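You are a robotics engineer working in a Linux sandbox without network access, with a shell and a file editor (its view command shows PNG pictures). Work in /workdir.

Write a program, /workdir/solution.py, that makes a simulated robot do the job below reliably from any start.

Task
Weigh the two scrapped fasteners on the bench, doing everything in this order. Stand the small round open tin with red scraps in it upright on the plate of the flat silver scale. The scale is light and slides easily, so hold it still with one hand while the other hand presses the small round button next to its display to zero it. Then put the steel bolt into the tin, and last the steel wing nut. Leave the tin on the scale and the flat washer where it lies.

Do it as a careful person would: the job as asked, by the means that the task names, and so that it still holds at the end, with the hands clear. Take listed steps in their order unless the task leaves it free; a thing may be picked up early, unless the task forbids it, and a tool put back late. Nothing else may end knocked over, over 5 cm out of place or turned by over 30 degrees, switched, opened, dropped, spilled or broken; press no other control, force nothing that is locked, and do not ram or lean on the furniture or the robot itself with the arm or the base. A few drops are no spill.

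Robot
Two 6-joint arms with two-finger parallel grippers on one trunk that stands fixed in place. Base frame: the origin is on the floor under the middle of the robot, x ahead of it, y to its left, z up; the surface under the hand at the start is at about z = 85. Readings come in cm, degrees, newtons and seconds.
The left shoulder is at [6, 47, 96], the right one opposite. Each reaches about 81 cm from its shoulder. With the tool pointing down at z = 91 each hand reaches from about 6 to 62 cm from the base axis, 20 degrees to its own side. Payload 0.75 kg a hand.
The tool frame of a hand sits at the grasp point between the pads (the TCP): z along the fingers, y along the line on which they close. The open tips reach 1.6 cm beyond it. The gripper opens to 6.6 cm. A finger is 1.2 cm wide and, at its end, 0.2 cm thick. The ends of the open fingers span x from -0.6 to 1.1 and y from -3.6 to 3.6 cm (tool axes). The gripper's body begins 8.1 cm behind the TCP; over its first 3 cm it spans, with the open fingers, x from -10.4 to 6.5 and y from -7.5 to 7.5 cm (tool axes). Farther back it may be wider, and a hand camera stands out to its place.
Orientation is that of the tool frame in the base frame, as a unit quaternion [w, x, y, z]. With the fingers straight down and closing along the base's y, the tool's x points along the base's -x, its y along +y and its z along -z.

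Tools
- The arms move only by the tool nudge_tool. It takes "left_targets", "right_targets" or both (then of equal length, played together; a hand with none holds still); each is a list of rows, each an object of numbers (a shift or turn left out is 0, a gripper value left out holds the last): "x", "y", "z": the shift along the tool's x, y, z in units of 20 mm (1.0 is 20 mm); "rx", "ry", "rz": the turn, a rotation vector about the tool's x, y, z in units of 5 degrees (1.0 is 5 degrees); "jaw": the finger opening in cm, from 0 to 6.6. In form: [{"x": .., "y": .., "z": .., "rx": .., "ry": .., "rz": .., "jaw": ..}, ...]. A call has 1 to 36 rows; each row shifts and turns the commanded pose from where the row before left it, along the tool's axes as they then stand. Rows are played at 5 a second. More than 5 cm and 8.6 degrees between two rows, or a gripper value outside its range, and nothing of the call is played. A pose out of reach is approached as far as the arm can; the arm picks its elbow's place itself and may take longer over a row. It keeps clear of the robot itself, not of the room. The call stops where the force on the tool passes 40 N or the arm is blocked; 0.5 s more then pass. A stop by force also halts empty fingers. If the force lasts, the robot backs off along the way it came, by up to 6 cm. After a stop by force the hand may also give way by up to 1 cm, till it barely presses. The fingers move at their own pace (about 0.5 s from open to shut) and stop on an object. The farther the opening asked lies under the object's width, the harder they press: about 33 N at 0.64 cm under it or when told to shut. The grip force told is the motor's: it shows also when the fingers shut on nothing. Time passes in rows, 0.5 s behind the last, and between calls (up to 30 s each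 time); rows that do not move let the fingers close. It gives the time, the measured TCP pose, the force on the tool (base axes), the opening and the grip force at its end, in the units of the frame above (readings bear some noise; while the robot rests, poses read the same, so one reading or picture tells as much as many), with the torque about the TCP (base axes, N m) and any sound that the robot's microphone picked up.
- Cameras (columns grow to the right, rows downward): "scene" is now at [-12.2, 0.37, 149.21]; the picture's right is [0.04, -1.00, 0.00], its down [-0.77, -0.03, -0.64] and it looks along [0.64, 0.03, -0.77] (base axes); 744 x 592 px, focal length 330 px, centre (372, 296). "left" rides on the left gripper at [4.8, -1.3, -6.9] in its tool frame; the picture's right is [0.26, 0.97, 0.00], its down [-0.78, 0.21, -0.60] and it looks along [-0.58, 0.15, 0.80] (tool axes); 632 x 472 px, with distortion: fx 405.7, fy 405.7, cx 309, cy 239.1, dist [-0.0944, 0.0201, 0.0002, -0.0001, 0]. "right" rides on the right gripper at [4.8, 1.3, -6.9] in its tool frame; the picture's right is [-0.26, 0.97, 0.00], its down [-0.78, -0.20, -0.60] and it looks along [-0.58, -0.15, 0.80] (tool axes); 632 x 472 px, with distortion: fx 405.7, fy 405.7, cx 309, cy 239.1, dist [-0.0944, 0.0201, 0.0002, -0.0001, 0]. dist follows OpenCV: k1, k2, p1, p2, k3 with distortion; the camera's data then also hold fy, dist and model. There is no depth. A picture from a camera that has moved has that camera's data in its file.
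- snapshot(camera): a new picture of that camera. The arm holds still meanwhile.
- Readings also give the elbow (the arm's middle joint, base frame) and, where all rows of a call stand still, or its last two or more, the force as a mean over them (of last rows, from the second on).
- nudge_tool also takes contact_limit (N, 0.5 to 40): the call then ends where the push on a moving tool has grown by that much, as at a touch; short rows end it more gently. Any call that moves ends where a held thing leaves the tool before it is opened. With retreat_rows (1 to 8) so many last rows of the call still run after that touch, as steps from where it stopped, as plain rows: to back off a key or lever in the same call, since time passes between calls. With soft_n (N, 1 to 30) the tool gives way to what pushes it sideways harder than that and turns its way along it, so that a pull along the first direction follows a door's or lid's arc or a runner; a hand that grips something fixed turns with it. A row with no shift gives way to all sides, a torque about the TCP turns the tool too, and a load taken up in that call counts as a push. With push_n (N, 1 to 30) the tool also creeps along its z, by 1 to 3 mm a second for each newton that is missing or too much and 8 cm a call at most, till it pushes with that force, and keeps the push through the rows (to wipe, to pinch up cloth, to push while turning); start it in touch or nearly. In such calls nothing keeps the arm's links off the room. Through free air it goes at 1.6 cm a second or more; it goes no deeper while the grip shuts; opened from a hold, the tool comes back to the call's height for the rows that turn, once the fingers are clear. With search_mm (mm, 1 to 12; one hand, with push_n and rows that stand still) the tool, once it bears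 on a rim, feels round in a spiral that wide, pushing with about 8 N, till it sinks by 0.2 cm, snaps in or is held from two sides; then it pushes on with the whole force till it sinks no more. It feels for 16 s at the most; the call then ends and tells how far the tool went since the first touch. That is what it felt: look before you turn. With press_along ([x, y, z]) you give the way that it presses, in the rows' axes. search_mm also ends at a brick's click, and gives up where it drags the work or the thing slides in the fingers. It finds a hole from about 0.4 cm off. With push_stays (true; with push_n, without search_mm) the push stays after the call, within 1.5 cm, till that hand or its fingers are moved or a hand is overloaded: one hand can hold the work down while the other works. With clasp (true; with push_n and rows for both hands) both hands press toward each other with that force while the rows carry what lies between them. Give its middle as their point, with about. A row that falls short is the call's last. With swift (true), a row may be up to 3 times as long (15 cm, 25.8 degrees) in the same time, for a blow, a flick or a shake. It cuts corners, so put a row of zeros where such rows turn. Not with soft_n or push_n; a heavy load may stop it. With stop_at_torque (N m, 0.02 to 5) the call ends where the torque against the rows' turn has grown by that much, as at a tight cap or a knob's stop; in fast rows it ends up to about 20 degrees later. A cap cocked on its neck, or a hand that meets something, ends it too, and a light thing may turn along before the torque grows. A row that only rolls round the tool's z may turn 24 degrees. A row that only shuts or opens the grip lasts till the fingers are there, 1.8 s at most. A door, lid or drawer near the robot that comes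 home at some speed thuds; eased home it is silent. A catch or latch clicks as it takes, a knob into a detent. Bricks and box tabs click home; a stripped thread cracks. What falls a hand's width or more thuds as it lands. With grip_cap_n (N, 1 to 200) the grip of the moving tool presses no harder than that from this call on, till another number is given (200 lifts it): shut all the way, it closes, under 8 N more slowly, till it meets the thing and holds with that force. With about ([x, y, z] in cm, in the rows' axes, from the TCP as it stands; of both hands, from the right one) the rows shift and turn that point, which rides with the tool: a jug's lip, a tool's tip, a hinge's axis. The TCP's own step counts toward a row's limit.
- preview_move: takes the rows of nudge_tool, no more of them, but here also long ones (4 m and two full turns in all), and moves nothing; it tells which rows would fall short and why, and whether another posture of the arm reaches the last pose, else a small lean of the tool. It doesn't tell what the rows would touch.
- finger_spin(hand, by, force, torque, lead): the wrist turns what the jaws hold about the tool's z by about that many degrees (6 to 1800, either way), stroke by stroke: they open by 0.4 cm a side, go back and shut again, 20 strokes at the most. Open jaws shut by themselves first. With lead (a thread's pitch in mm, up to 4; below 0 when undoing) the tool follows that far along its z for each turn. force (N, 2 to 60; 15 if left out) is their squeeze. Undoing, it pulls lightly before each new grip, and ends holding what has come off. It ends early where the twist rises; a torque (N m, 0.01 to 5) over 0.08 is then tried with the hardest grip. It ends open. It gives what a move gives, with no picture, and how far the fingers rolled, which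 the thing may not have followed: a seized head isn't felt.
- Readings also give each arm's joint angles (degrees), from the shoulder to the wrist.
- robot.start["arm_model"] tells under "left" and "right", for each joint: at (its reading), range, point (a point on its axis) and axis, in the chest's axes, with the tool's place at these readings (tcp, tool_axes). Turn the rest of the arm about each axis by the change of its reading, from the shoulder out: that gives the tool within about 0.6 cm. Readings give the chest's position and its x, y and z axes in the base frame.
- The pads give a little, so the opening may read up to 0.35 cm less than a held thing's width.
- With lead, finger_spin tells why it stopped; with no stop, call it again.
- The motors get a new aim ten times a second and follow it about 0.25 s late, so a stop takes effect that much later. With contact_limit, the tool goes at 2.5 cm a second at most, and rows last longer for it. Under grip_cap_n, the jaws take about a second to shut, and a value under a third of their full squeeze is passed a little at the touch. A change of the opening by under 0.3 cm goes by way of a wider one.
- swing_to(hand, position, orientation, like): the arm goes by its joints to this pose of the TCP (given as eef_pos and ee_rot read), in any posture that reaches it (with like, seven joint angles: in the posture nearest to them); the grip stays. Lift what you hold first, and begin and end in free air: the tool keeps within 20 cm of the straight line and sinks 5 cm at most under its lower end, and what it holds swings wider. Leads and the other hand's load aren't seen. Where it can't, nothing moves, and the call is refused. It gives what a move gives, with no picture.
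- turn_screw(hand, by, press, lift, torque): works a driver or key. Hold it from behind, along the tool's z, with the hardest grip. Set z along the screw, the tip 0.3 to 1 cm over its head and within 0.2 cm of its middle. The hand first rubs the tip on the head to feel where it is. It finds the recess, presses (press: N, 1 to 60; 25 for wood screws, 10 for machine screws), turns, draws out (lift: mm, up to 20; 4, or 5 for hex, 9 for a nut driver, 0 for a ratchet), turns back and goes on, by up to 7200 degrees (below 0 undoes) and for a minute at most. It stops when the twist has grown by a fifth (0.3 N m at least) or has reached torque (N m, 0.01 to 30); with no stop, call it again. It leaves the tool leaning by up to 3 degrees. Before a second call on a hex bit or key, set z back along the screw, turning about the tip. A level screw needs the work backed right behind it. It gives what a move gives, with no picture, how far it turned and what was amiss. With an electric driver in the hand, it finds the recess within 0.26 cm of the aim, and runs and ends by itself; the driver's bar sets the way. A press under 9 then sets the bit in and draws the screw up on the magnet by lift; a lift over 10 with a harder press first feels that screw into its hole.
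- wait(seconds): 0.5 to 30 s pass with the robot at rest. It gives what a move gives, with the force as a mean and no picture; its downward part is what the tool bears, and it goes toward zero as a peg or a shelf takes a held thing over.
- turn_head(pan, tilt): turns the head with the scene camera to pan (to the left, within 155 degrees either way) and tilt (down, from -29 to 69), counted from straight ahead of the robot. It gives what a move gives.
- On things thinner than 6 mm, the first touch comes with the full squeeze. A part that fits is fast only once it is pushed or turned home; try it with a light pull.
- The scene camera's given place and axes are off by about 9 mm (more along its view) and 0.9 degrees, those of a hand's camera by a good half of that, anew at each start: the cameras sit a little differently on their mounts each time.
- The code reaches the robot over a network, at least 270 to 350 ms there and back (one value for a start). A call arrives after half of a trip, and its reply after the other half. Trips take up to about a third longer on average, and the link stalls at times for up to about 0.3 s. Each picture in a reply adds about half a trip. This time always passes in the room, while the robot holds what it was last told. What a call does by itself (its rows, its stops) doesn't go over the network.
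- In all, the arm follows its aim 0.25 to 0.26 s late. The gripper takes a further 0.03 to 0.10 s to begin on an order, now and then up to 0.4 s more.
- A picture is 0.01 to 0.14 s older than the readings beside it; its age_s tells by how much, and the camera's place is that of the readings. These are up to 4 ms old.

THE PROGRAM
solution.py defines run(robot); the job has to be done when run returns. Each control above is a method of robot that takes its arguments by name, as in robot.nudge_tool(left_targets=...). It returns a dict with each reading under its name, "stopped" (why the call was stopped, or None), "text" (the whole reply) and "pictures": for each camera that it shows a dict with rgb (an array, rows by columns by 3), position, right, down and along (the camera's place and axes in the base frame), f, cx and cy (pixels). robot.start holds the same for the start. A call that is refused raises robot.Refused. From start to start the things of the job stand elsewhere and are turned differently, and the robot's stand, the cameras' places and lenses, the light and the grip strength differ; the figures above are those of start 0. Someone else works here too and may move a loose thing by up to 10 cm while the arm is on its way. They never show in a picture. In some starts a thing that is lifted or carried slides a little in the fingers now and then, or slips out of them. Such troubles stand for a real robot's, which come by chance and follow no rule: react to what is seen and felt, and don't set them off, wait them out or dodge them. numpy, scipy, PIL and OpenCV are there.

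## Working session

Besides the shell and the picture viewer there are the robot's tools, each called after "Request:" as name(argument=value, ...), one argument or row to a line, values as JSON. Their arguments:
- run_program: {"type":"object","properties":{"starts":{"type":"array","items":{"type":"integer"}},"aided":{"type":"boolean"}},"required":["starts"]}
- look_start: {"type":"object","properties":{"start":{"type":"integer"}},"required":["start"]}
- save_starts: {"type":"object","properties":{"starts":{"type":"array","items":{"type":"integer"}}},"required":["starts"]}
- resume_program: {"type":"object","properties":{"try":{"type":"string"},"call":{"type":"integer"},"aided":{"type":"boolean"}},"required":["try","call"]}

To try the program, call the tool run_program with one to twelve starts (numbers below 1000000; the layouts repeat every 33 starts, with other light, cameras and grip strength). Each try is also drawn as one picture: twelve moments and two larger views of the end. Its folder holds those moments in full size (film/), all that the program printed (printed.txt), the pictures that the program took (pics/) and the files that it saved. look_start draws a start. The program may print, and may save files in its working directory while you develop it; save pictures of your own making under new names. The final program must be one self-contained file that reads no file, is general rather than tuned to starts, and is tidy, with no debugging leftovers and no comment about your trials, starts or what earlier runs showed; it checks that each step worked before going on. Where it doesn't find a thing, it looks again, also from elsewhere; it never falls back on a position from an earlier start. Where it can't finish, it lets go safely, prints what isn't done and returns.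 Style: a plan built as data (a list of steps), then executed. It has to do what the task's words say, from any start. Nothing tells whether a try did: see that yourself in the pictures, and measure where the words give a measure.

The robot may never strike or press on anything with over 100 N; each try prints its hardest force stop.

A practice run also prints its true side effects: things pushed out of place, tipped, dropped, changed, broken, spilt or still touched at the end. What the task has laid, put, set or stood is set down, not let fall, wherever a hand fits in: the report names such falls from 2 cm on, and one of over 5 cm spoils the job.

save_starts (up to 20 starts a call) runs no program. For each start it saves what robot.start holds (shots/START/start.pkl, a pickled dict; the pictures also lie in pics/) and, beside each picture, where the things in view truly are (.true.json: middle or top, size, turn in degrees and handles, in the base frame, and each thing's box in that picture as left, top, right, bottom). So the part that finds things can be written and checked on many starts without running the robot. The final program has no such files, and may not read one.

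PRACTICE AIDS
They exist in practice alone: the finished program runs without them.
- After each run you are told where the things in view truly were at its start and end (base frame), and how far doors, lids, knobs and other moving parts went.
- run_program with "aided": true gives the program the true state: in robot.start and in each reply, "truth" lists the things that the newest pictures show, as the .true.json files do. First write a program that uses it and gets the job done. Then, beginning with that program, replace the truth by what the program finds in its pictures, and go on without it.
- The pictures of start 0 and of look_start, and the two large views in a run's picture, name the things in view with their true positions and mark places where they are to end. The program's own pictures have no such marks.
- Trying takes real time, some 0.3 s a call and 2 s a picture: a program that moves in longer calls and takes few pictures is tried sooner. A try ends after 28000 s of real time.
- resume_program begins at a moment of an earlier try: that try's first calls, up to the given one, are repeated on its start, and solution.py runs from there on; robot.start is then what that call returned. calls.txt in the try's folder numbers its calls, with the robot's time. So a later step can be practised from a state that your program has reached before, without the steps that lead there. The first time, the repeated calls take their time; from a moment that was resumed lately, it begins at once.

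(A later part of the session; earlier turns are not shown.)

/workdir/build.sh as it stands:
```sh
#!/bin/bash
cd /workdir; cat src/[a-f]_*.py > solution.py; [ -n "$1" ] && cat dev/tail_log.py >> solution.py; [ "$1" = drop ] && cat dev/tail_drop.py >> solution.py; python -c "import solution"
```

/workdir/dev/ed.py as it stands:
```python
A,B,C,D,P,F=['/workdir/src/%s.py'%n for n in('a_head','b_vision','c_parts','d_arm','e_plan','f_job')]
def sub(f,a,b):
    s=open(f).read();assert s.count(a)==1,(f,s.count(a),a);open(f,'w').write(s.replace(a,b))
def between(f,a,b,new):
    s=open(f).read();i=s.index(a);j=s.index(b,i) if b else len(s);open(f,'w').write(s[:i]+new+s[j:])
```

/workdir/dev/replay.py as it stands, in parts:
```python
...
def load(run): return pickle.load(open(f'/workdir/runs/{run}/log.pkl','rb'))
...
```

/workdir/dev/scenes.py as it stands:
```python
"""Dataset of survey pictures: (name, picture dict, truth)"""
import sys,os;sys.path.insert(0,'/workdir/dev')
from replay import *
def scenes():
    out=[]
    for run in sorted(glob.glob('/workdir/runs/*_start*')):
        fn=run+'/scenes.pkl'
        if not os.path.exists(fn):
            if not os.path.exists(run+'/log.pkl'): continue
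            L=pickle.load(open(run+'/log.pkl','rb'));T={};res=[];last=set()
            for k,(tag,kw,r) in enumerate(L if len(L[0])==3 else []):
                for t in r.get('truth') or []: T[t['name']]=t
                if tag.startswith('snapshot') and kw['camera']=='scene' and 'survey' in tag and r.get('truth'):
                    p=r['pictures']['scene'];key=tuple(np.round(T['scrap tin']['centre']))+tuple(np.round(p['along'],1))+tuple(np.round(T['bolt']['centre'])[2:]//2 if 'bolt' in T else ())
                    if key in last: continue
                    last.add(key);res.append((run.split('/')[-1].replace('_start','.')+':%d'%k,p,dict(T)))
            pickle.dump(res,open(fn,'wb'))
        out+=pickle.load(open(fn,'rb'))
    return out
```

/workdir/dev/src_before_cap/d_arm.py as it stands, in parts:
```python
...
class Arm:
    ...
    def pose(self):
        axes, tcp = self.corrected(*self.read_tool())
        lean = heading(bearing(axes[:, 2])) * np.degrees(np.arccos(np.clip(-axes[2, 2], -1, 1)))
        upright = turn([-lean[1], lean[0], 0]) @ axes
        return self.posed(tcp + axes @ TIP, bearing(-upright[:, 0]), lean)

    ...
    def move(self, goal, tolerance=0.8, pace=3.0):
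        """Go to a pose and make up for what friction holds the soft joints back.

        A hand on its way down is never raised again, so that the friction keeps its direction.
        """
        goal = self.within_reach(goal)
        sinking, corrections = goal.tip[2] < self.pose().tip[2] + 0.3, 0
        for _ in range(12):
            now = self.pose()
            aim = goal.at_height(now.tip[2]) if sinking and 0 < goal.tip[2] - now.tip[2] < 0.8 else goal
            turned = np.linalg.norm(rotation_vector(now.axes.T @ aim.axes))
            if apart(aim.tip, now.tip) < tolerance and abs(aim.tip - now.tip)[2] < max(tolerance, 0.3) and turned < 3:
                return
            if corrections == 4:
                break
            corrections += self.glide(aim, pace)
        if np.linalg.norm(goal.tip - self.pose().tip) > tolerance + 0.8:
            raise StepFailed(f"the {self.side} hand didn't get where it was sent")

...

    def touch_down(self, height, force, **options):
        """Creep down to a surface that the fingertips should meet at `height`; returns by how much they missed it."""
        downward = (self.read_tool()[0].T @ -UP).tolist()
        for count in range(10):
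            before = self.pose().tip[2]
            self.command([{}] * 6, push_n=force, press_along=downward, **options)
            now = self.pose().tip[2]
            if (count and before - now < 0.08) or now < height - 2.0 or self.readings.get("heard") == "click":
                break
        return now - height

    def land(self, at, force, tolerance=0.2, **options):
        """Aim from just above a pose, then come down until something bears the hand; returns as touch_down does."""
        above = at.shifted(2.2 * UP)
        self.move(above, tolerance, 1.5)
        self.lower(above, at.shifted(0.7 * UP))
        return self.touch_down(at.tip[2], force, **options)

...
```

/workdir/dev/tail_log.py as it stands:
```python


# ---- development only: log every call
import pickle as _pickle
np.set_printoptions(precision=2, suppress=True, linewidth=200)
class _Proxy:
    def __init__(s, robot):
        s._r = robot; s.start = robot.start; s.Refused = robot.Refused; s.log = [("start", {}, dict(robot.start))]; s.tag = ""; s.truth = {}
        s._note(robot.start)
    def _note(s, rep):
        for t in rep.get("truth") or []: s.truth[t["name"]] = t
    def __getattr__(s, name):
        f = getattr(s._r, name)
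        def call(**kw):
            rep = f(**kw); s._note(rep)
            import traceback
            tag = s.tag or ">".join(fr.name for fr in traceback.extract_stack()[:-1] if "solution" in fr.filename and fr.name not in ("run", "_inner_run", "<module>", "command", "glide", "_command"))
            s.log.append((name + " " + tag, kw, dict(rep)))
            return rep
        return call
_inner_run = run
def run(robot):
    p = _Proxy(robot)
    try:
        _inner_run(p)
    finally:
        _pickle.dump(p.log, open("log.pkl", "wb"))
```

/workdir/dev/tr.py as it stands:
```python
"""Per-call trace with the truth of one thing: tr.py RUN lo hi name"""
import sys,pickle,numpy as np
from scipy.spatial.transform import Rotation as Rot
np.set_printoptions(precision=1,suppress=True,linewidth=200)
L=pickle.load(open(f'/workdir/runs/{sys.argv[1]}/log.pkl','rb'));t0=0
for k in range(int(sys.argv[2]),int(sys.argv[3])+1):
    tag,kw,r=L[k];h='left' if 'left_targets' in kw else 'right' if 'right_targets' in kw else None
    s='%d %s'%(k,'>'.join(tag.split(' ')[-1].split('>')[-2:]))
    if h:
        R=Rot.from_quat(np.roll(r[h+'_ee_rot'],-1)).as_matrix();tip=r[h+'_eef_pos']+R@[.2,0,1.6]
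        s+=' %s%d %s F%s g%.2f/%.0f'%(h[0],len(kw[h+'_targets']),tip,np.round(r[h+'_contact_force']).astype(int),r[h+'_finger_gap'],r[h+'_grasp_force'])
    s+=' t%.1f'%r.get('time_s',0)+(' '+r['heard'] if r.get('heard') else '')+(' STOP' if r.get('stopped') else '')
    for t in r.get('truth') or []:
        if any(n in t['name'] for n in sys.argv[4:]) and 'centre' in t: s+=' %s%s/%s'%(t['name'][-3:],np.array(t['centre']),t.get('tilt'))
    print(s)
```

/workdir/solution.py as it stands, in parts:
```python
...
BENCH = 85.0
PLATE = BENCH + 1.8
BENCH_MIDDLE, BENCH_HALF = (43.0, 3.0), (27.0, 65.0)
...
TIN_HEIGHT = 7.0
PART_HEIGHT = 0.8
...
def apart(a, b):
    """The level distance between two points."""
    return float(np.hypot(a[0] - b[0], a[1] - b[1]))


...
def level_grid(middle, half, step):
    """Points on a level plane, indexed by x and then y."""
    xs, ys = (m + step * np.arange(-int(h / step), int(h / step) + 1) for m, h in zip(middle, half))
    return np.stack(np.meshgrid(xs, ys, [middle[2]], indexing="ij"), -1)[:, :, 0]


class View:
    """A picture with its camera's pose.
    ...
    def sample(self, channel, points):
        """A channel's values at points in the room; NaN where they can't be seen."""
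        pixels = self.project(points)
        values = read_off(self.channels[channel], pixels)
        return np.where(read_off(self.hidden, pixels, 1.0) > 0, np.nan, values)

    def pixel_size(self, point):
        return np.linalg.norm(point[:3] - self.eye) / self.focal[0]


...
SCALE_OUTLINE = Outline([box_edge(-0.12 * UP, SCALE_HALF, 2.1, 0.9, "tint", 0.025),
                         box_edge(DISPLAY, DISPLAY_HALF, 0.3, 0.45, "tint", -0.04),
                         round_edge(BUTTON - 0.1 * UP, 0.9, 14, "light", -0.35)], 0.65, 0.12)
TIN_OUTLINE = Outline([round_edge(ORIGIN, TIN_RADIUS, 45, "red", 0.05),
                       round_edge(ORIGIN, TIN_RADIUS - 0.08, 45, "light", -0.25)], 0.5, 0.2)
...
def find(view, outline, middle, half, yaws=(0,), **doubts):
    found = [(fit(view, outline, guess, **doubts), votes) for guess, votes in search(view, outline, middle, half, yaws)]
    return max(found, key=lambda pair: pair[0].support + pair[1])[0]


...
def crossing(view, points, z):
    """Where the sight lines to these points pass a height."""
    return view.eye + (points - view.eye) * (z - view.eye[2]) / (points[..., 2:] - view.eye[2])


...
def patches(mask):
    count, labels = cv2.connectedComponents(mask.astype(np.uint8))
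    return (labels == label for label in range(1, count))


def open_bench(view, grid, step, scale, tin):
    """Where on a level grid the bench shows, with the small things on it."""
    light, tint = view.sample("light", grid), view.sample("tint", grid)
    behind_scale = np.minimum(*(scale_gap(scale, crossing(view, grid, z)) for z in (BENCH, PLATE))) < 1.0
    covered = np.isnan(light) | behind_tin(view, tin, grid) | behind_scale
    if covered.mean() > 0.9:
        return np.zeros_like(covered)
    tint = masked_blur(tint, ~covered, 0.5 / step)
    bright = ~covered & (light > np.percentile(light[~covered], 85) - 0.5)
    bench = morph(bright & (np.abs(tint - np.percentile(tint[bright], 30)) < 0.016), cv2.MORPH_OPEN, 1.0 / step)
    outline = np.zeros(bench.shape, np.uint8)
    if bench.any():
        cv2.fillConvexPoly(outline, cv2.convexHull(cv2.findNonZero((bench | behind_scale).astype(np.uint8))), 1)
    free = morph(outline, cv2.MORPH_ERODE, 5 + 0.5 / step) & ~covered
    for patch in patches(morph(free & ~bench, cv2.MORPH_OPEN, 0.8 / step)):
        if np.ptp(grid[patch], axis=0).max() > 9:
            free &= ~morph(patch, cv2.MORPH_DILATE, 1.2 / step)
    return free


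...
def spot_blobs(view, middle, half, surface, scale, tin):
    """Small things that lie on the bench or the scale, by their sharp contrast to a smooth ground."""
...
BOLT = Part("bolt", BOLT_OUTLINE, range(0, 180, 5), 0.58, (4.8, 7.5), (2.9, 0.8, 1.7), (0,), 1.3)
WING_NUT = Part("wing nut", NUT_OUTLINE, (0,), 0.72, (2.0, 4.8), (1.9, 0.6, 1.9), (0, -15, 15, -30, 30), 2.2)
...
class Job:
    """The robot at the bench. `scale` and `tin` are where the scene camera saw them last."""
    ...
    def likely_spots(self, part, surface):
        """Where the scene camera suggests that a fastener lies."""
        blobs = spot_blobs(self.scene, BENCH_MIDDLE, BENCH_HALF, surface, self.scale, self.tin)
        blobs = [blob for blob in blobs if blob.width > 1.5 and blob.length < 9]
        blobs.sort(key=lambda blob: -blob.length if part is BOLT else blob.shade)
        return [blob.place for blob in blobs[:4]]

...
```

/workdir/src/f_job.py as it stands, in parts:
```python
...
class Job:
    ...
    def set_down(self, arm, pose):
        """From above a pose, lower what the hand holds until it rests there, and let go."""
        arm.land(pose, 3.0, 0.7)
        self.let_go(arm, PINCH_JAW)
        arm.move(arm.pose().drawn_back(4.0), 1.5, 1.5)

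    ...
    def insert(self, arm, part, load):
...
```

```bash
cd /workdir; python dev/tr.py 027_start271 17 35 tin | cut -c1-110; echo; python dev/tr.py 027_start268 107 172 bolt | cut -c1-105 | awk 'NR%1==0' | head -70
```

```text
17 carry_tin>grip l1 [29.2 33.3 88.2] F[-2  0  4] g0.23/11 t31.0 tin[32.9 34.4 88.5]/0
18 carry_tin>move l5 [28.9 33.4 92.1] F[  3   0 -10] g0.23/11 t32.9 tin[32.6 34.4 92.3]/2
19 carry_tin>move l1 [29.2 33.2 93.1] F[  3  -1 -11] g0.23/12 t34.0 tin[32.9 34.3 93.5]/0
20 carry_tin>move l9 [29.7 17.4 94.1] F[-7 11 -4] g0.23/11 t36.6 tin[33.4 16.6 94.5]/1
21 carry_tin>move l16 [45.7  5.8 93.1] F[-21  22  -7] g0.23/11 t40.6 tin[49.   3.7 93.4]/0
22 carry_tin>scene_view t0.0 tin[49.   3.7 93.4]/0
23 land>move l1 [46.6  6.1 93. ] F[-5  5  2] g0.23/11 t42.1 tin[49.8  4.  93.4]/1
24 land>lower l2 [46.8  6.2 91.6] F[ 2 -2  4] g0.23/11 t43.4 tin[50.1  4.1 91.9]/1
25 land>lower l1 [46.7  6.3 91.1] F[ 3 -3  5] g0.23/11 t44.4 tin[50.   4.2 91.4]/1
26 land>touch_down l6 [46.8  6.3 89.7] F[ 11 -12  11] g0.27/9 t47.0 tin[50.   4.2 90.3]/1
27 land>touch_down l6 [46.8  6.3 89.4] F[ 11 -12  12] g0.27/10 t49.1 tin[50.   4.2 90.4]/1
28 land>touch_down l6 [46.9  6.3 89.1] F[ 10 -10  11] g0.27/10 t51.1 tin[50.   4.2 90.4]/1
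29 land>touch_down l6 [46.9  6.3 88.9] F[ 11 -12  11] g0.27/10 t53.2 tin[50.   4.2 90.4]/1
30 land>touch_down l6 [46.9  6.3 88.8] F[ 11 -11  11] g0.27/9 t55.3 tin[50.   4.2 90.4]/1
31 land>touch_down l6 [46.9  6.3 88.6] F[10 -9 12] g0.27/10 t57.3 tin[50.   4.2 90.4]/1
32 land>touch_down l6 [46.9  6.2 88.4] F[ 8 -9 12] g0.27/10 t59.3 tin[50.   4.2 90.4]/1
33 land>touch_down l6 [46.9  6.2 88.2] F[ 7 -8 11] g0.27/10 t61.3 tin[50.   4.2 90.4]/1
34 let_go>set_jaw l1 [46.8  6.3 88.2] F[-2  1  0] g3.35/0 t63.0 tin[50.   4.2 90.3]/0
35 set_down>move l4 [46.4  6.7 90.1] F[-11  11  -4] g3.35/0 t64.6 tin[50.   4.2 90.3]/0

107 set_down>move r3 [27.6 -3.3 86.9] F[-1 -3 -8] g3.46/0 t189.8 olt[27.9 -3.  85.9]/0
108 set_down>move r2 [28.  -2.8 88.9] F[ 0  0 -9] g3.46/0 t191.2 olt[27.9 -3.  85.9]/0
109 travel>move r4 [27.7 -2.6 99. ] F[ 1 -1 -8] g3.46/0 t192.8 olt[27.9 -3.  85.9]/0
110 travel>move r16 [ 22.7 -44.6 107.6] F[9 2 5] g3.46/0 t197.0 olt[27.9 -3.  85.9]/0
111 travel>move r3 [ 24.1 -50.8 108. ] F[ -7   2 -10] g3.46/0 t198.4 olt[27.9 -3.  85.9]/0
112 park>set_jaw r1 [ 24.1 -50.9 108. ] F[-7  2 -9] g6.60/0 t199.8 olt[27.9 -3.  85.9]/0
113 survey>scene_view t0.0 olt[27.9 -3.  85.9]/0
114 travel>move r16 [28.5 -6.9 97.7] F[ -9 -16  -5] g6.60/0 t205.2 olt[27.9 -3.  85.9]/0
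115 travel>move r2 [25.8 -5.5 97.7] F[ 9 17  2] g6.60/0 t206.5 olt[27.9 -3.  85.9]/0
116 sight_part>look t0.0 olt[27.9 -3.  85.9]/0
117 travel>move r1 [25.6 -5.8 98.6] F[-1 -2 -8] g6.60/0 t208.9 olt[27.9 -3.  85.9]/0
118 travel>move r16 [ 21.8 -50.1 108. ] F[-3  2 -9] g6.60/0 t213.0 olt[27.9 -3.  85.9]/0
119 travel>move r2 [ 24.6 -50.7 108. ] F[-8 -1 -7] g6.60/0 t214.2 olt[27.9 -3.  85.9]/0
120 pick_up>set_jaw l1 [ 25.1  51.2 108.3] F[ 1 -1  1] g3.76/0 t216.5 olt[27.9 -3.  85.9]/0
121 travel>move l16 [27.5  5.1 97.5] F[-8 19 -6] g3.76/0 t220.6 olt[27.9 -3.  85.9]/0
122 travel>move l14 [27.8 -3.  98.6] F[-12  31 -11] g3.76/0 t224.3 olt[27.9 -3.  85.9]/0
123 travel>move l11 [28.6 -4.2 90.1] F[ 2 -5  7] g3.76/0 t227.3 olt[27.9 -3.  85.9]/0
124 sight_part>look t0.0 olt[27.9 -3.  85.9]/0
125 land>move l5 [28.4 -3.6 86.5] F[ 3 -9  5] g3.76/0 t230.1 olt[27.9 -3.  85.9]/0
126 land>move l1 [28.4 -3.5 86.1] F[  5 -10   4] g3.76/0 t231.2 olt[27.9 -3.  85.9]/0
127 land>move l1 [28.3 -3.6 85.8] F[  5 -12   4] g3.76/0 t232.3 olt[27.9 -3.  85.9]/0
128 land>move l1 [28.1 -3.4 85.8] F[  7 -16  -2] g3.76/0 t233.3 olt[27.9 -3.  85.9]/0
129 travel>move l13 [27.  -2.3 98.8] F[ -4  14 -10] g3.76/0 t236.9 olt[27.9 -3.  85.9]/0
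130 travel>move l16 [ 26.3  15.  101.9] F[  9 -15   5] g3.76/0 t240.9 olt[27.9 -3.  85.9]/0
131 travel>move l12 [ 25.2  50.4 107.9] F[ -4  -1 -10] g3.76/0 t244.4 olt[27.9 -3.  85.9]/0
132 travel>move l1 [ 25.1  51.  108. ] F[ -9   0 -10] g3.76/0 t245.5 olt[27.9 -3.  85.9]/0
133 park>set_jaw l1 [ 25.1  51.  108. ] F[1 0 1] g6.56/0 t247.1 olt[27.9 -3.  85.9]/0
134 survey>scene_view t0.0 olt[27.9 -3.  85.9]/0
135 travel>move r16 [28.7 -6.9 97.4] F[ -7 -14  -2] g6.60/0 t252.7 olt[27.9 -3.  85.9]/0
136 travel>move r2 [25.6 -5.4 97.6] F[ 9 20  4] g6.60/0 t253.9 olt[27.9 -3.  85.9]/0
137 sight_part>look t0.0 olt[27.9 -3.  85.9]/0
138 travel>move r1 [25.6 -5.5 98.6] F[ 0 -2 -9] g6.60/0 t256.4 olt[27.9 -3.  85.9]/0
139 travel>move r16 [ 21.7 -50.1 108.5] F[ -4   2 -10] g6.60/0 t260.5 olt[27.9 -3.  85.9]/0
140 travel>move r2 [ 24.4 -50.8 108.1] F[-8  0 -8] g6.60/0 t261.7 olt[27.9 -3.  85.9]/0
141 pick_up>set_jaw l1 [ 25.1  51.1 108. ] F[ 0 -2 -2] g3.77/0 t263.9 olt[27.9 -3.  85.9]/0
142 travel>move l16 [27.7  4.9 97.6] F[-9 19 -7] g3.77/0 t268.1 olt[27.9 -3.  85.9]/0
143 travel>move l14 [27.6 -2.9 98.6] F[-12  31 -10] g3.77/0 t271.8 olt[27.9 -3.  85.9]/0
144 travel>move l9 [28.6 -4.2 90.2] F[ 2 -5  6] g3.77/0 t274.4 olt[27.9 -3.  85.9]/0
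145 sight_part>look t0.0 olt[27.9 -3.  85.9]/0
146 land>move l5 [28.6 -3.6 86.5] F[ 3 -8  5] g3.77/0 t277.2 olt[27.9 -3.  85.9]/0
147 land>move l1 [28.4 -3.4 86.1] F[  6 -12   3] g3.77/0 t278.3 olt[27.9 -3.  85.9]/0
148 land>move l1 [28.3 -3.5 85.8] F[  7 -14   3] g3.77/0 t279.6 olt[27.9 -3.  85.9]/0
149 land>move l1 [28.  -3.3 85.7] F[-4 12 -6] g3.77/0 t280.6 olt[27.9 -3.  85.9]/0
150 travel>move l13 [27.  -2.3 98.2] F[-3  7 -9] g3.77/0 t284.3 olt[27.9 -3.  85.9]/0
151 travel>move l16 [ 26.1  15.6 102.3] F[  8 -16   6] g3.77/0 t288.4 olt[27.9 -3.  85.9]/0
152 travel>move l12 [ 25.3  50.4 107.7] F[-2 -2 -9] g3.77/0 t291.6 olt[27.9 -3.  85.9]/0
153 travel>move l1 [ 25.1  50.9 108.1] F[ -8  -1 -10] g3.77/0 t292.7 olt[27.9 -3.  85.9]/0
154 park>set_jaw l1 [ 25.   51.  108.1] F[ 0  0 -2] g6.58/0 t294.7 olt[27.9 -3.  85.9]/0
155 survey>scene_view t0.0 olt[27.9 -3.  85.9]/0
156 travel>move r16 [28.8 -7.  97.5] F[ -9 -17  -6] g6.60/0 t300.1 olt[27.9 -3.  85.9]/0
157 travel>move r2 [25.8 -5.3 97.6] F[ 5 13 -2] g6.60/0 t301.4 olt[27.9 -3.  85.9]/0
158 sight_part>look t0.0 olt[27.9 -3.  85.9]/0
159 travel>move r1 [25.6 -5.5 98.6] F[ 0 -1 -9] g6.60/0 t303.8 olt[27.9 -3.  85.9]/0
160 travel>move r16 [ 21.7 -50.3 108.2] F[ -3   1 -10] g6.60/0 t307.9 olt[27.9 -3.  85.9]/0
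161 travel>move r2 [ 24.4 -50.8 108.1] F[-8  0 -8] g6.60/0 t309.2 olt[27.9 -3.  85.9]/0
162 pick_up>set_jaw l1 [ 25.   51.  108.1] F[-2 -1  0] g3.77/0 t311.5 olt[27.9 -3.  85.9]/0
163 travel>move l16 [27.4  4.9 97.7] F[-8 19 -6] g3.77/0 t315.6 olt[27.9 -3.  85.9]/0
164 travel>move l14 [27.9 -2.8 98.5] F[-12  30 -12] g3.77/0 t319.3 olt[27.9 -3.  85.9]/0
165 travel>move l9 [28.5 -4.2 90. ] F[ 2 -6  6] g3.77/0 t322.1 olt[27.9 -3.  85.9]/0
166 sight_part>look t0.0 olt[27.9 -3.  85.9]/0
167 land>move l5 [28.3 -3.5 86.3] F[  5 -11   4] g3.77/0 t324.8 olt[27.9 -3.  85.9]/0
168 land>lower l2 [28.4 -3.6 85.4] F[  4 -10   4] g3.77/0 t326.2 olt[27.9 -3.  85.9]/0
169 land>touch_down l6 [28.4 -3.7 84.9] F[  6 -12  16] g3.74/0 t328.2 olt[27.9 -3.  85.9]/0
170 land>touch_down l6 [28.4 -3.7 84.9] F[-2  6  4] g3.77/0 t330.3 olt[27.9 -3.  85.9]/0
171 pick_up>grip l1 [28.4 -3.7 84.9] F[  4 -11   8] g0.86/20 t331.6 olt[28.  -2.9 85.9]/1
172 pick_up>move l3 [28.  -2.9 85.5] F[-4  6 -8] g0.86/20 t333.1 olt[27.7 -2.2 86.5]/3
```

```bash
cd /workdir && python - <<'E'
import sys;sys.path.insert(0,'dev')
from ed import *
sub(D,"if np.linalg.norm(goal.tip - self.pose().tip) > tolerance + 0.8:","if np.linalg.norm((goal.tip - self.pose().tip) * (1, 1, 0.5)) > tolerance + 0.8:")
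sub(D,"def touch_down(self, height, force, **options):","def touch_down(self, height, force, leeway=2.0, **options):")
sub(D,"now < height - 2.0 or","now < height - leeway or")
sub(F,"arm.land(pose, 3.0, 0.7)","arm.land(pose, 3.0, 0.7, leeway=0.6)")
E
python dev/tr.py 027_start277 84 152 bolt | cut -c1-100 | grep -v "travel>move" ; python dev/tr.py 027_start276 84 100 bolt | cut -c1-100
```

```text
84 survey>scene_view t0.0 olt[ 22.9 -16.9  85.9]/0
86 sight_part>look t0.0 olt[ 22.9 -16.9  85.9]/0
89 sight_part>look t0.0 olt[ 22.9 -16.9  85.9]/0
92 survey>scene_view t181.4 olt[ 22.9 -16.9  85.9]/0
93 survey>scene_view t0.0 olt[ 22.9 -16.9  85.9]/0
95 sight_part>look t0.0 olt[ 22.9 -16.9  85.9]/0
99 sight_part>look t0.0 olt[ 22.9 -16.9  85.9]/0
101 survey>scene_view t199.5 olt[ 22.9 -16.9  85.9]/0
102 survey>scene_view t0.0 olt[ 22.9 -16.9  85.9]/0
104 sight_part>look t0.0 olt[ 22.9 -16.9  85.9]/0
108 sight_part>look t0.0 olt[ 22.9 -16.9  85.9]/0
112 sight_part>look t0.0 olt[ 22.9 -16.9  85.9]/0
116 sight_part>look t0.0 olt[ 22.9 -16.9  85.9]/0
119 sight_part>look t0.0 olt[ 22.9 -16.9  85.9]/0
124 sight_part>look t0.0 olt[ 22.9 -16.9  85.9]/0
127 sight_part>look t0.0 olt[ 22.9 -16.9  85.9]/0
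128 pick_up>set_jaw r1 [ 26.8 -18.7  98.2] F[10 13  3] g3.80/0 t249.8 olt[ 22.9 -16.9  85.9]/0
132 sight_part>look t0.0 olt[ 27.  -24.3  85.9]/0
137 park>set_jaw r1 [ 24.3 -50.5 108.2] F[ 1 -1  2] g6.60/0 t267.6 olt[ 27.  -24.3  85.9]/0
138 survey>scene_view t269.2 olt[ 27.  -24.3  85.9]/0
139 survey>scene_view t0.0 olt[ 27.  -24.3  85.9]/0
141 sight_part>look t0.0 olt[ 27.  -24.3  85.9]/0
142 pick_up>set_jaw r1 [ 23.9 -28.   98.3] F[-6 -9 -6] g3.80/0 t275.7 olt[ 27.  -24.3  85.9]/0
145 sight_part>look t0.0 olt[ 27.  -24.3  85.9]/0
146 land>move r3 [ 27.6 -25.1  86.9] F[4 1 6] g3.80/0 t283.1 olt[ 27.  -24.3  85.9]/0
147 land>move r1 [ 27.4 -25.2  86.7] F[-2 -4  1] g3.80/0 t284.1 olt[ 27.  -24.3  85.9]/0
148 land>lower r2 [ 27.5 -24.9  85.7] F[4 1 7] g3.80/0 t285.4 olt[ 27.  -24.3  85.9]/0
149 land>touch_down r6 [ 27.5 -24.9  85. ] F[ 1  2 11] g3.80/0 t287.4 olt[ 27.  -24.3  85.9]/0
150 land>touch_down r6 [ 27.5 -24.9  85. ] F[ 4  2 11] g3.80/0 t289.5 olt[ 27.  -24.3  85.9]/0
151 pick_up>grip r1 [ 27.5 -25.   85. ] F[ 0 -1 12] g0.82/33 t290.7 olt[ 26.9 -24.4  85.9]/0
152 pick_up>move r2 [ 27.1 -25.4  86.6] F[  0  -2 -10] g0.82/33 t292.0 olt[ 26.5 -24.8  87.5]/1
84 travel>move r1 [ 24.7 -13.   98.8] F[-5 -9 -8] g6.59/0 t163.8 olt[26.1 -9.1 85.9]/0
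85 travel>move r14 [ 24.5 -50.3 108.8] F[ -5   1 -11] g6.59/0 t167.5 olt[26.1 -9.1 85.9]/0
86 pick_up>set_jaw l1 [ 24.4  49.7 108.3] F[ 2  2 -1] g3.96/0 t170.7 olt[26.1 -9.1 85.9]/0
87 travel>move l16 [ 25.4   2.6 101. ] F[-8 19 -8] g3.77/0 t174.8 olt[26.1 -9.1 85.9]/0
88 travel>move l15 [25.2 -6.8 98.9] F[-10  30 -12] g3.77/0 t178.7 olt[26.1 -9.1 85.9]/0
89 travel>move l8 [25.8 -8.7 90.3] F[ 3 -7  6] g3.77/0 t181.1 olt[26.1 -9.1 85.9]/0
90 sight_part>look t0.0 olt[26.1 -9.1 85.9]/0
91 land>move l4 [26.  -9.6 86.4] F[-10  33  -3] g3.77/0 t183.5 olt[ 22.7 -15.5  85.9]/0
92 land>move l1 [26.1 -9.9 86.4] F[-2  8  2] g3.77/0 t184.6 olt[ 22.7 -15.5  85.9]/0
93 land>lower l2 [ 26.2 -10.   85.8] F[  3 -11   5] g3.77/0 t185.9 olt[ 22.7 -15.5  85.9]/0
94 land>touch_down l6 [ 26.2 -10.1  85.1] F[  8 -19  16] g3.76/0 t187.9 olt[ 22.7 -15.5  85.9]/0
95 land>touch_down l6 [ 26.2 -10.1  85.1] F[-6 14  1] g3.77/0 t190.0 olt[ 22.7 -15.5  85.9]/0
96 pick_up>grip l1 [ 25.9 -10.2  85.1] F[  2 -10   9] g0.00/26 t191.3 olt[ 22.7 -15.5  85.9]/0
97 travel>move l7 [25.2 -6.8 95.9] F[ -2   4 -10] g0.00/26 t193.5 olt[ 22.7 -15.5  85.9]/0
98 travel>move l1 [24.9 -6.9 98.8] F[  5 -13   0] g0.00/26 t194.9 olt[ 22.7 -15.5  85.9]/0
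99 travel>move l16 [ 24.9   6.6 101.9] F[  9 -18   7] g0.00/25 t199.0 olt[ 22.7 -15.5  85.9]/0
100 travel>move l15 [ 23.9  50.2 107.4] F[ -6  -1 -10] g0.00/26 t202.8 olt[ 22.7 -15.5  85.9]/0
```

```bash
cd /workdir && ./build.sh && cat > dev/t_277.py <<'E'
import sys,pickle,numpy as np,cv2
sys.path.insert(0,'/workdir')
from solution import *
np.set_printoptions(precision=2,suppress=True,linewidth=200)
L=pickle.load(open(f'/workdir/runs/{sys.argv[1]}/log.pkl','rb'));out=[]
for k in map(int,sys.argv[2:]):
    pic=L[k][2]['pictures']['scene'];view=View(pic)
    scale=find(view,SCALE_OUTLINE,(*BENCH_MIDDLE,PLATE),BENCH_HALF,range(-90,91,6)).place
    tin=find(view,TIN_OUTLINE,(*BENCH_MIDDLE,PLATE+TIN_HEIGHT),BENCH_HALF,height_doubt=3.0).place
    tin=np.r_[crossing(view,tin[:3],PLATE+TIN_HEIGHT),0]
    for b in spot_blobs(view,BENCH_MIDDLE,BENCH_HALF,BENCH,scale,tin): print(k,b.place,'%.1f %.1f %.2f %.2f'%b[1:])
    middle=np.r_[BENCH_MIDDLE,BENCH+PART_HEIGHT];step=max(.15,1.6*view.pixel_size(middle))/2.5
    g=level_grid(middle,BENCH_HALF,step);free=open_bench(view,g,step,scale,tin)
    im=np.nan_to_num(np.exp(view.sample('light',g))-10);im=np.dstack([im,im,im]);im[~free]*=(.6,.6,1)
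    out.append(cv2.resize(im[::-1,::-1].clip(0,255).astype(np.uint8),(780,324)))
cv2.imwrite('/workdir/pics/free.png',np.vstack(out))
E
python dev/t_277.py 027_start277 84 93
```

```text
84 [ 21.74 -19.8   85.8   89.43] 62.4 5.7 -0.26 0.40
84 [25.98 20.88 85.8  64.19] 3.2 3.0 0.07 0.14
84 [  35.74  -51.06   85.8  -179.38] 18.3 0.8 -0.08 0.15
84 [ 50.22 -20.55  85.8  178.56] 4.3 2.1 -0.13 0.16
84 [ 51.34 -50.81  85.8  179.25] 5.8 0.8 -0.05 0.10
93 [ 17.72 -49.48  85.8  173.25] 3.3 0.9 -0.07 0.17
93 [20.8   9.49 85.8  90.22] 94.1 6.3 -0.34 0.52
93 [  25.63   20.94   85.8  -135.94] 3.2 2.9 0.08 0.12
93 [ 49.67 -20.49  85.8  179.41] 4.3 2.3 -0.15 0.20
```

View /workdir/pics/free.png

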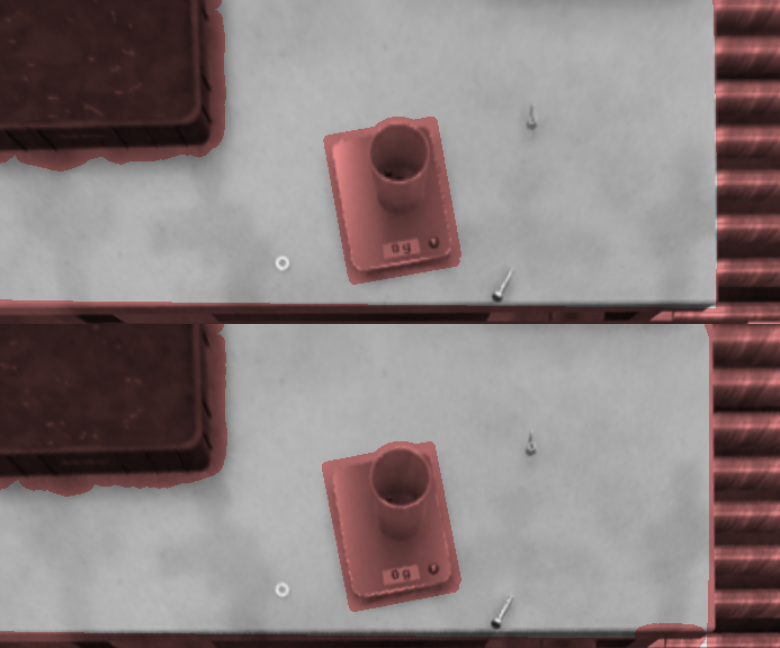

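```bash
cd /workdir && cat > dev/t_277b.py <<'E'
import sys,pickle,numpy as np,cv2
sys.path.insert(0,'/workdir')
import solution
from solution import *
L=pickle.load(open(f'/workdir/runs/{sys.argv[1]}/log.pkl','rb'));out=[]
seen=[];fz=cv2.findNonZero
class CV:
    def __getattr__(s,n): return getattr(cv2,n)
    def findNonZero(s,m): seen.append(m);return fz(m)
solution.cv2=CV()
for k in map(int,sys.argv[2:]):
    pic=L[k][2]['pictures']['scene'];view=View(pic)
    scale=find(view,SCALE_OUTLINE,(*BENCH_MIDDLE,PLATE),BENCH_HALF,range(-90,91,6)).place
    tin=find(view,TIN_OUTLINE,(*BENCH_MIDDLE,PLATE+TIN_HEIGHT),BENCH_HALF,height_doubt=3.0).place
    tin=np.r_[crossing(view,tin[:3],PLATE+TIN_HEIGHT),0]
    middle=np.r_[BENCH_MIDDLE,BENCH+PART_HEIGHT];step=max(.15,1.6*view.pixel_size(middle))/2.5
    g=level_grid(middle,BENCH_HALF,step);free=open_bench(view,g,step,scale,tin)
    im=np.nan_to_num(np.exp(view.sample('light',g))-10);im=np.dstack([im,im,im]);im[seen[-1]>0]*=(.5,1,.5)
    out.append(cv2.resize(im[::-1,::-1].clip(0,255).astype(np.uint8),(780,324)))
cv2.imwrite('/workdir/pics/free.png',np.vstack(out))
E
python dev/t_277b.py 027_start277 84 93; sed -n 1,60p dev/t_scene5.py; cat dev/t_part.py | head -50
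```

```text
import sys;sys.path.insert(0,'/workdir/dev')
from scenes import *
R=[]
for name,p,T in scenes():
    view=View(p);t=T['scrap tin'];top=np.r_[t['centre'][:2],t['foot_top_z'][1]]
    scale = find(view, SCALE_OUTLINE, (*BENCH_MIDDLE, PLATE), BENCH_HALF, range(-90, 91, 6))
    tin = find(view, TIN_OUTLINE, (*BENCH_MIDDLE, PLATE + TIN_HEIGHT), BENCH_HALF, height_doubt=3.0)
    on_plate, on_bench = (crossing(view, tin.place[:3], z + TIN_HEIGHT) for z in (PLATE, BENCH))
    x=on_plate if scale_gap(scale.place, on_plate) < -2 else on_bench
    rel=np.linalg.norm(((x-scale.place[:3])-(top-T['check scale']['centre']))[:2])
    R.append((apart(scale.place,T['check scale']['centre']),scale.support,apart(x,top),rel,x[2]-top[2],tin.support))
    if R[-1][2]>3.5 or tin.support<.8 or rel>1: print(name,np.array(R[-1]))
print(np.percentile(R,[0,5,50,90,95],axis=0))
import sys;sys.path.insert(0,'/workdir/dev')
from replay import *
ims=[]
for spec in sys.argv[1:]:
  run,_,ks=spec.partition(':');ks=[int(x) for x in ks.split(',') if x]
  print(run[-2:],end=' ');done=False
  for k,tag,side,mk,T,rgb in cached(run):
    if 'sight_part' in tag:
        v=mk();sc=T['check scale'];scale=np.r_[sc['centre'][:2],PLATE,sc['yaw']+90];t=T['scrap tin'];tin=np.r_[t['centre'][:2],t['foot_top_z'][1],0]
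        b=T.get('bolt');part=WING_NUT if b is None or apart(b['centre'],tin)<4 else BOLT
        if part.name not in T: continue
        t=T[part.name];e=np.r_[t['centre'][:2],(PLATE if scale_gap(scale,np.array(t['centre']))<0 else BENCH)+.8,t['yaw']]
        p=find_part(v,part,e,BENCH if e[2]<PLATE else PLATE,scale,tin,False)
        print(k,side[0],part.name[0],'NONE' if p is None else '%.1f,%.1f,%.0f'%(*(p-e)[:2],wrap(p[3]-e[3],180)),end=' | ')
        if k not in ks: continue
        im=rgb[...,::-1].copy()
        blobs=spot_blobs(v,e,(10,10),BENCH if e[2]<PLATE else PLATE,scale,tin)
        print('\n  ',[('%.1f'%apart(b.place,e),'%.1f'%b.length,'%.1f'%b.width,'%.2f'%find(v,part.outline,b.place,[part.half_size[0]]*2,part.yaws).support) for b in blobs],'direct %.2f'%find(v,part.outline,e,(3,3),part.yaws).support)
        g=level_grid(e[:3],(10,10),.1);fr=(open_bench if e[2]<PLATE else open_plate)(v,g,.1,scale,tin)
        for q in v.project(g[::3,::3][fr[::3,::3]]): cv2.circle(im,tuple(int(x) for x in q),1,(0,255,0),-1)
        cv2.putText(im,run[-2:]+':'+str(k),(0,30),0,1,(255,0,255),2);ims.append(cv2.resize(im,None,fx=.6,fy=.6,interpolation=cv2.INTER_AREA))
  print()
if ims:
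  while len(ims)%3: ims.append(ims[0]*0)
  cv2.imwrite('/workdir/pics/tin.png',np.vstack([np.hstack(ims[i:i+3]) for i in range(0,len(ims),3)]))
```

View /workdir/pics/free.png

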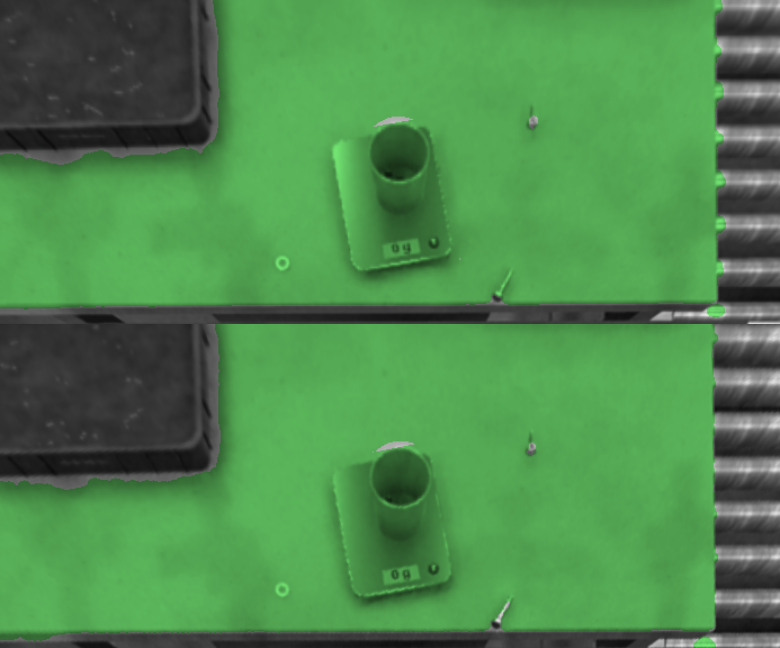

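```bash
cd /workdir && cat > dev/t_spots.py <<'E'
"""Rank of the true fastener among likely_spots in all logged scene pictures."""
import sys,pickle,glob,os,numpy as np,types
sys.path.insert(0,'/workdir')
from solution import *
from collections import Counter
cache='/workdir/dev/spots_cache.pkl';S=pickle.load(open(cache,'rb')) if os.path.exists(cache) else {}
for f in sorted(glob.glob('/workdir/runs/*/log.pkl')):
    run=f.split('/')[-2]
    if run in S or not(run[:3] in('010','011','012','013','014','020') or run[:3]>='026'): continue
    S[run]=[]
    for k,(tag,kw,r) in enumerate(pickle.load(open(f,'rb'))):
        if tag.startswith('snapshot') and 'survey' in tag and 'put_in_tin' in tag and r.get('truth'):
            T={t['name']:t for t in r['truth']};view=View(r['pictures']['scene'])
            scale=find(view,SCALE_OUTLINE,(*BENCH_MIDDLE,PLATE),BENCH_HALF,range(-90,91,6)).place
            tin=find(view,TIN_OUTLINE,(*BENCH_MIDDLE,PLATE+TIN_HEIGHT),BENCH_HALF,height_doubt=3.0).place
            S[run].append((k,r['pictures']['scene'],scale,np.r_[crossing(view,tin[:3],PLATE+TIN_HEIGHT),0],T))
pickle.dump(S,open(cache,'wb'))
c=Counter()
for run in S:
    for k,pic,scale,tin,T in S[run]:
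        job=types.SimpleNamespace(scene=View(pic),scale=scale,tin=tin)
        part=BOLT if 'bolt' in T and T['bolt']['centre'][2]<86.6 else WING_NUT
        if part.name not in T or T[part.name]['centre'][2]>86.6 or 'check scale' not in T: continue
        e=np.array(T[part.name]['centre'])+scale[:3]-T['check scale']['centre']
        d=[apart(s,e) for s in Job.likely_spots(job,part,BENCH)]
        rank=next((i for i,x in enumerate(d) if x<3),None);c[part.name,rank]+=1
        if rank!=0: print(run,k,part.name,rank,np.round(e,1))
print(c)
E
python dev/t_spots.py
python - <<'E'
import sys;sys.path.insert(0,'dev')
from ed import *
sub(C,'''    if bench.any():
        cv2.fillConvexPoly(outline, cv2.convexHull(cv2.findNonZero((bench | behind_scale).astype(np.uint8))), 1)
''','''    large = [patch for patch in patches(bench | behind_scale) if patch.sum() * step ** 2 > 15]
    if large:
        cv2.fillConvexPoly(outline, cv2.convexHull(cv2.findNonZero(np.any(large, 0).astype(np.uint8))), 1)
''')
E
./build.sh; echo AFTER; python dev/t_spots.py
```

```text
010_start78 118 wing nut 1 [37.3  5.9 86.9]
026_start251 169 wing nut 1 [28.5 -0.9 86.9]
027_start274 113 wing nut 2 [ 47.1 -22.1  86.9]
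027_start277 84 bolt None [ 22.4 -16.3  86.8]
027_start277 93 bolt None [ 22.  -16.2  86.8]
027_start277 102 bolt None [ 22.7 -16.6  86.8]
Counter({('bolt', 0): 81, ('wing nut', 0): 65, ('bolt', None): 3, ('wing nut', 1): 2, ('wing nut', 2): 1})
AFTER
010_start78 118 wing nut 1 [37.3  5.9 86.9]
027_start274 113 wing nut 2 [ 47.1 -22.1  86.9]
027_start277 102 bolt None [ 22.7 -16.6  86.8]
Counter({('bolt', 0): 83, ('wing nut', 0): 66, ('wing nut', 1): 1, ('wing nut', 2): 1, ('bolt', None): 1})
```

```bash
cd /workdir && timeout 550 python dev/t_part.py $(ls runs | grep -E '^02[67]_') 2>&1 | cut -c1-330; python dev/t_277b.py 027_start277 102;  python dev/t_277.py 027_start277 102; python dev/t_277.py 027_start274 113
```

```text
48 87 r b -0.3,-0.3,1 | 94 r b -0.4,-0.2,-0 | 126 r w -0.3,-0.7,1 | 132 r w -0.1,-1.1,-68 | 138 r w -0.3,-0.4,1 | 145 r w -0.0,-0.8,-0 | 
51 88 r b 1.0,0.3,2 | 92 r b NONE | 99 r b 0.9,0.3,2 | 106 l b 0.3,0.4,-0 | 139 r w 0.7,0.4,3 | 144 r w 1.0,0.4,-1 | 171 r w NONE | 174 r w 0.4,0.2,-0 | 180 l w 0.3,0.4,-0 | 
54 86 r b -0.8,0.6,1 | 93 l b 0.3,-0.5,0 | 115 r b -0.8,0.5,-3 | 122 l b 0.3,-0.6,-3 | 155 l w -0.1,-0.3,-8 | 159 l w 0.2,-0.1,-3 | 
57 84 r b 0.0,-0.2,3 | 91 r b -0.1,-0.4,1 | 125 r w 0.2,-0.3,-0 | 131 r w NONE | 140 r w 0.3,-0.3,0 | 146 r w 0.2,-0.5,-2 | 
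60 81 r b 0.7,0.4,3 | 86 r b 1.1,0.1,2 | 116 r w 0.6,0.8,-2 | 120 r w 0.7,1.0,-17 | 126 r w 0.7,1.1,2 | 
64 77 r b 0.3,-0.0,1 | 84 r b -0.5,0.3,-0 | 112 r w -0.0,0.1,-3 | 116 r w -0.1,0.4,-1 | 
65 127 r b 0.1,-0.9,-5 | 134 r b 0.2,-0.4,-4 | 165 r w -0.3,-1.0,0 | 172 r w -0.3,-0.5,-4 | 
67 88 r b 1.0,0.6,-2 | 94 r b 0.5,0.9,-1 | 126 r w 0.4,1.3,0 | 130 r w 0.1,1.2,-2 | 
68 85 r b 0.1,0.5,2 | 91 r b -0.0,0.5,3 | 116 r b -0.2,0.5,2 | 124 l b -0.5,-0.8,0 | 137 r b -0.2,0.5,2 | 145 l b -0.5,-0.8,1 | 158 r b -0.2,0.5,2 | 166 l b -0.5,-0.7,0 | 198 r w -0.1,0.5,1 | 203 r w -0.1,0.4,2 | 230 r w -0.2,0.4,2 | 238 l w -0.9,-0.7,1 | 
70 118 r b 0.3,-0.3,1 | 125 r b -0.3,-0.8,1 | 151 r w -0.0,-0.6,1 | 158 r w 0.1,-0.7,-0 | 
71 93 r b 0.0,-1.3,1 | 100 r b -0.1,-1.2,-1 | 136 r w -0.3,-1.3,2 | 142 r w -0.3,-1.2,-1 | 
73 88 r b -0.2,-1.3,-2 | 95 r b -0.2,-1.0,-4 | 127 r w 0.2,-1.5,-3 | 132 r w 0.2,-1.3,-3 | 
74 79 r b 0.8,-1.1,-4 | 86 r b -0.2,-0.7,-4 | 116 r w NONE | 120 l w NONE | 124 r w 0.7,-1.3,-5 | 131 r w 0.5,-0.8,-4 | 
76 82 r b 1.0,0.6,0 | 90 l b 0.6,-0.8,4 | 105 r b 1.0,0.6,0 | 115 l b 0.9,-1.4,1 | 144 l w 0.4,-0.0,1 | 150 l w 0.4,0.1,2 | 
77 86 r b NONE | 89 l b NONE | 95 r b NONE | 99 l b NONE | 104 r b NONE | 108 l b NONE | 112 r b NONE | 116 l b NONE | 119 l b NONE | 124 r b NONE | 127 r b 0.4,0.5,-0 | 132 r b NONE | 141 r b 0.7,0.3,-2 | 145 r b 0.7,0.0,0 | 174 r w 0.5,0.4,0 | 178 r w 0.6,0.4,-1 | 
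79 85 r b 0.9,-0.5,1 | 92 r b 1.0,-0.3,1 | 98 r b 1.1,-0.4,-0 | 112 r b 0.5,-0.6,-7 | 118 r b 0.4,-0.9,-6 | 149 r w 0.8,-0.7,-2 | 154 r w 0.8,-1.0,1 | 
80 91 l b -0.9,-1.3,-3 | 96 l b -1.1,-1.4,-0 | 127 r w -0.8,0.4,-3 | 133 r w NONE | 141 r w -0.7,0.2,-4 | 148 l w -1.1,-1.5,-3 | 
82 81 r b 0.5,-0.1,5 | 86 r b 0.5,0.0,2 | 119 r w 0.6,-0.2,6 | 125 r w 0.7,-0.4,2 | 
102 [ 31.27 -41.56  85.8  135.31] 59.6 29.8 -0.26 0.48
102 [26.15 20.62 85.8  54.09] 3.2 3.1 0.06 0.16
102 [  50.47  -20.91   85.8  -179.11] 4.0 2.1 -0.16 0.18
102 [  66.72  -51.45   85.8  -178.12] 4.0 1.9 -0.31 0.28
113 [18.14 54.47 85.8  90.99] 26.7 0.5 -0.07 0.06
113 [24.84  9.65 85.8  49.37] 3.1 2.8 0.04 0.10
113 [ 41.06  65.83  85.8  143.85] 2.8 1.6 -0.23 0.35
113 [  47.02  -21.99   85.8  -153.93] 3.7 2.9 -0.15 0.13
113 [ 67.   -61.01  85.8  170.72] 5.9 2.2 -0.41 0.21
```

```bash
cd /workdir && python - <<'E'
import sys;sys.path.insert(0,'dev')
from ed import *
sub(F,'''        """Where the scene camera suggests that a fastener lies."""''','''        """Where the scene camera suggests that a fastener lies, those far from the scale last."""''')
sub(F,"key=lambda blob: -blob.length if part is BOLT else blob.shade)","key=lambda blob: (apart(blob.place, self.scale) > 55, -blob.length if part is BOLT else blob.shade))")
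E
./build.sh; python dev/t_spots.py; awk 'length>120' solution.py; ./build.sh dev
```

```text
010_start78 118 wing nut 1 [37.3  5.9 86.9]
027_start277 102 bolt None [ 22.7 -16.6  86.8]
Counter({('bolt', 0): 83, ('wing nut', 0): 67, ('wing nut', 1): 1, ('bolt', None): 1})
```

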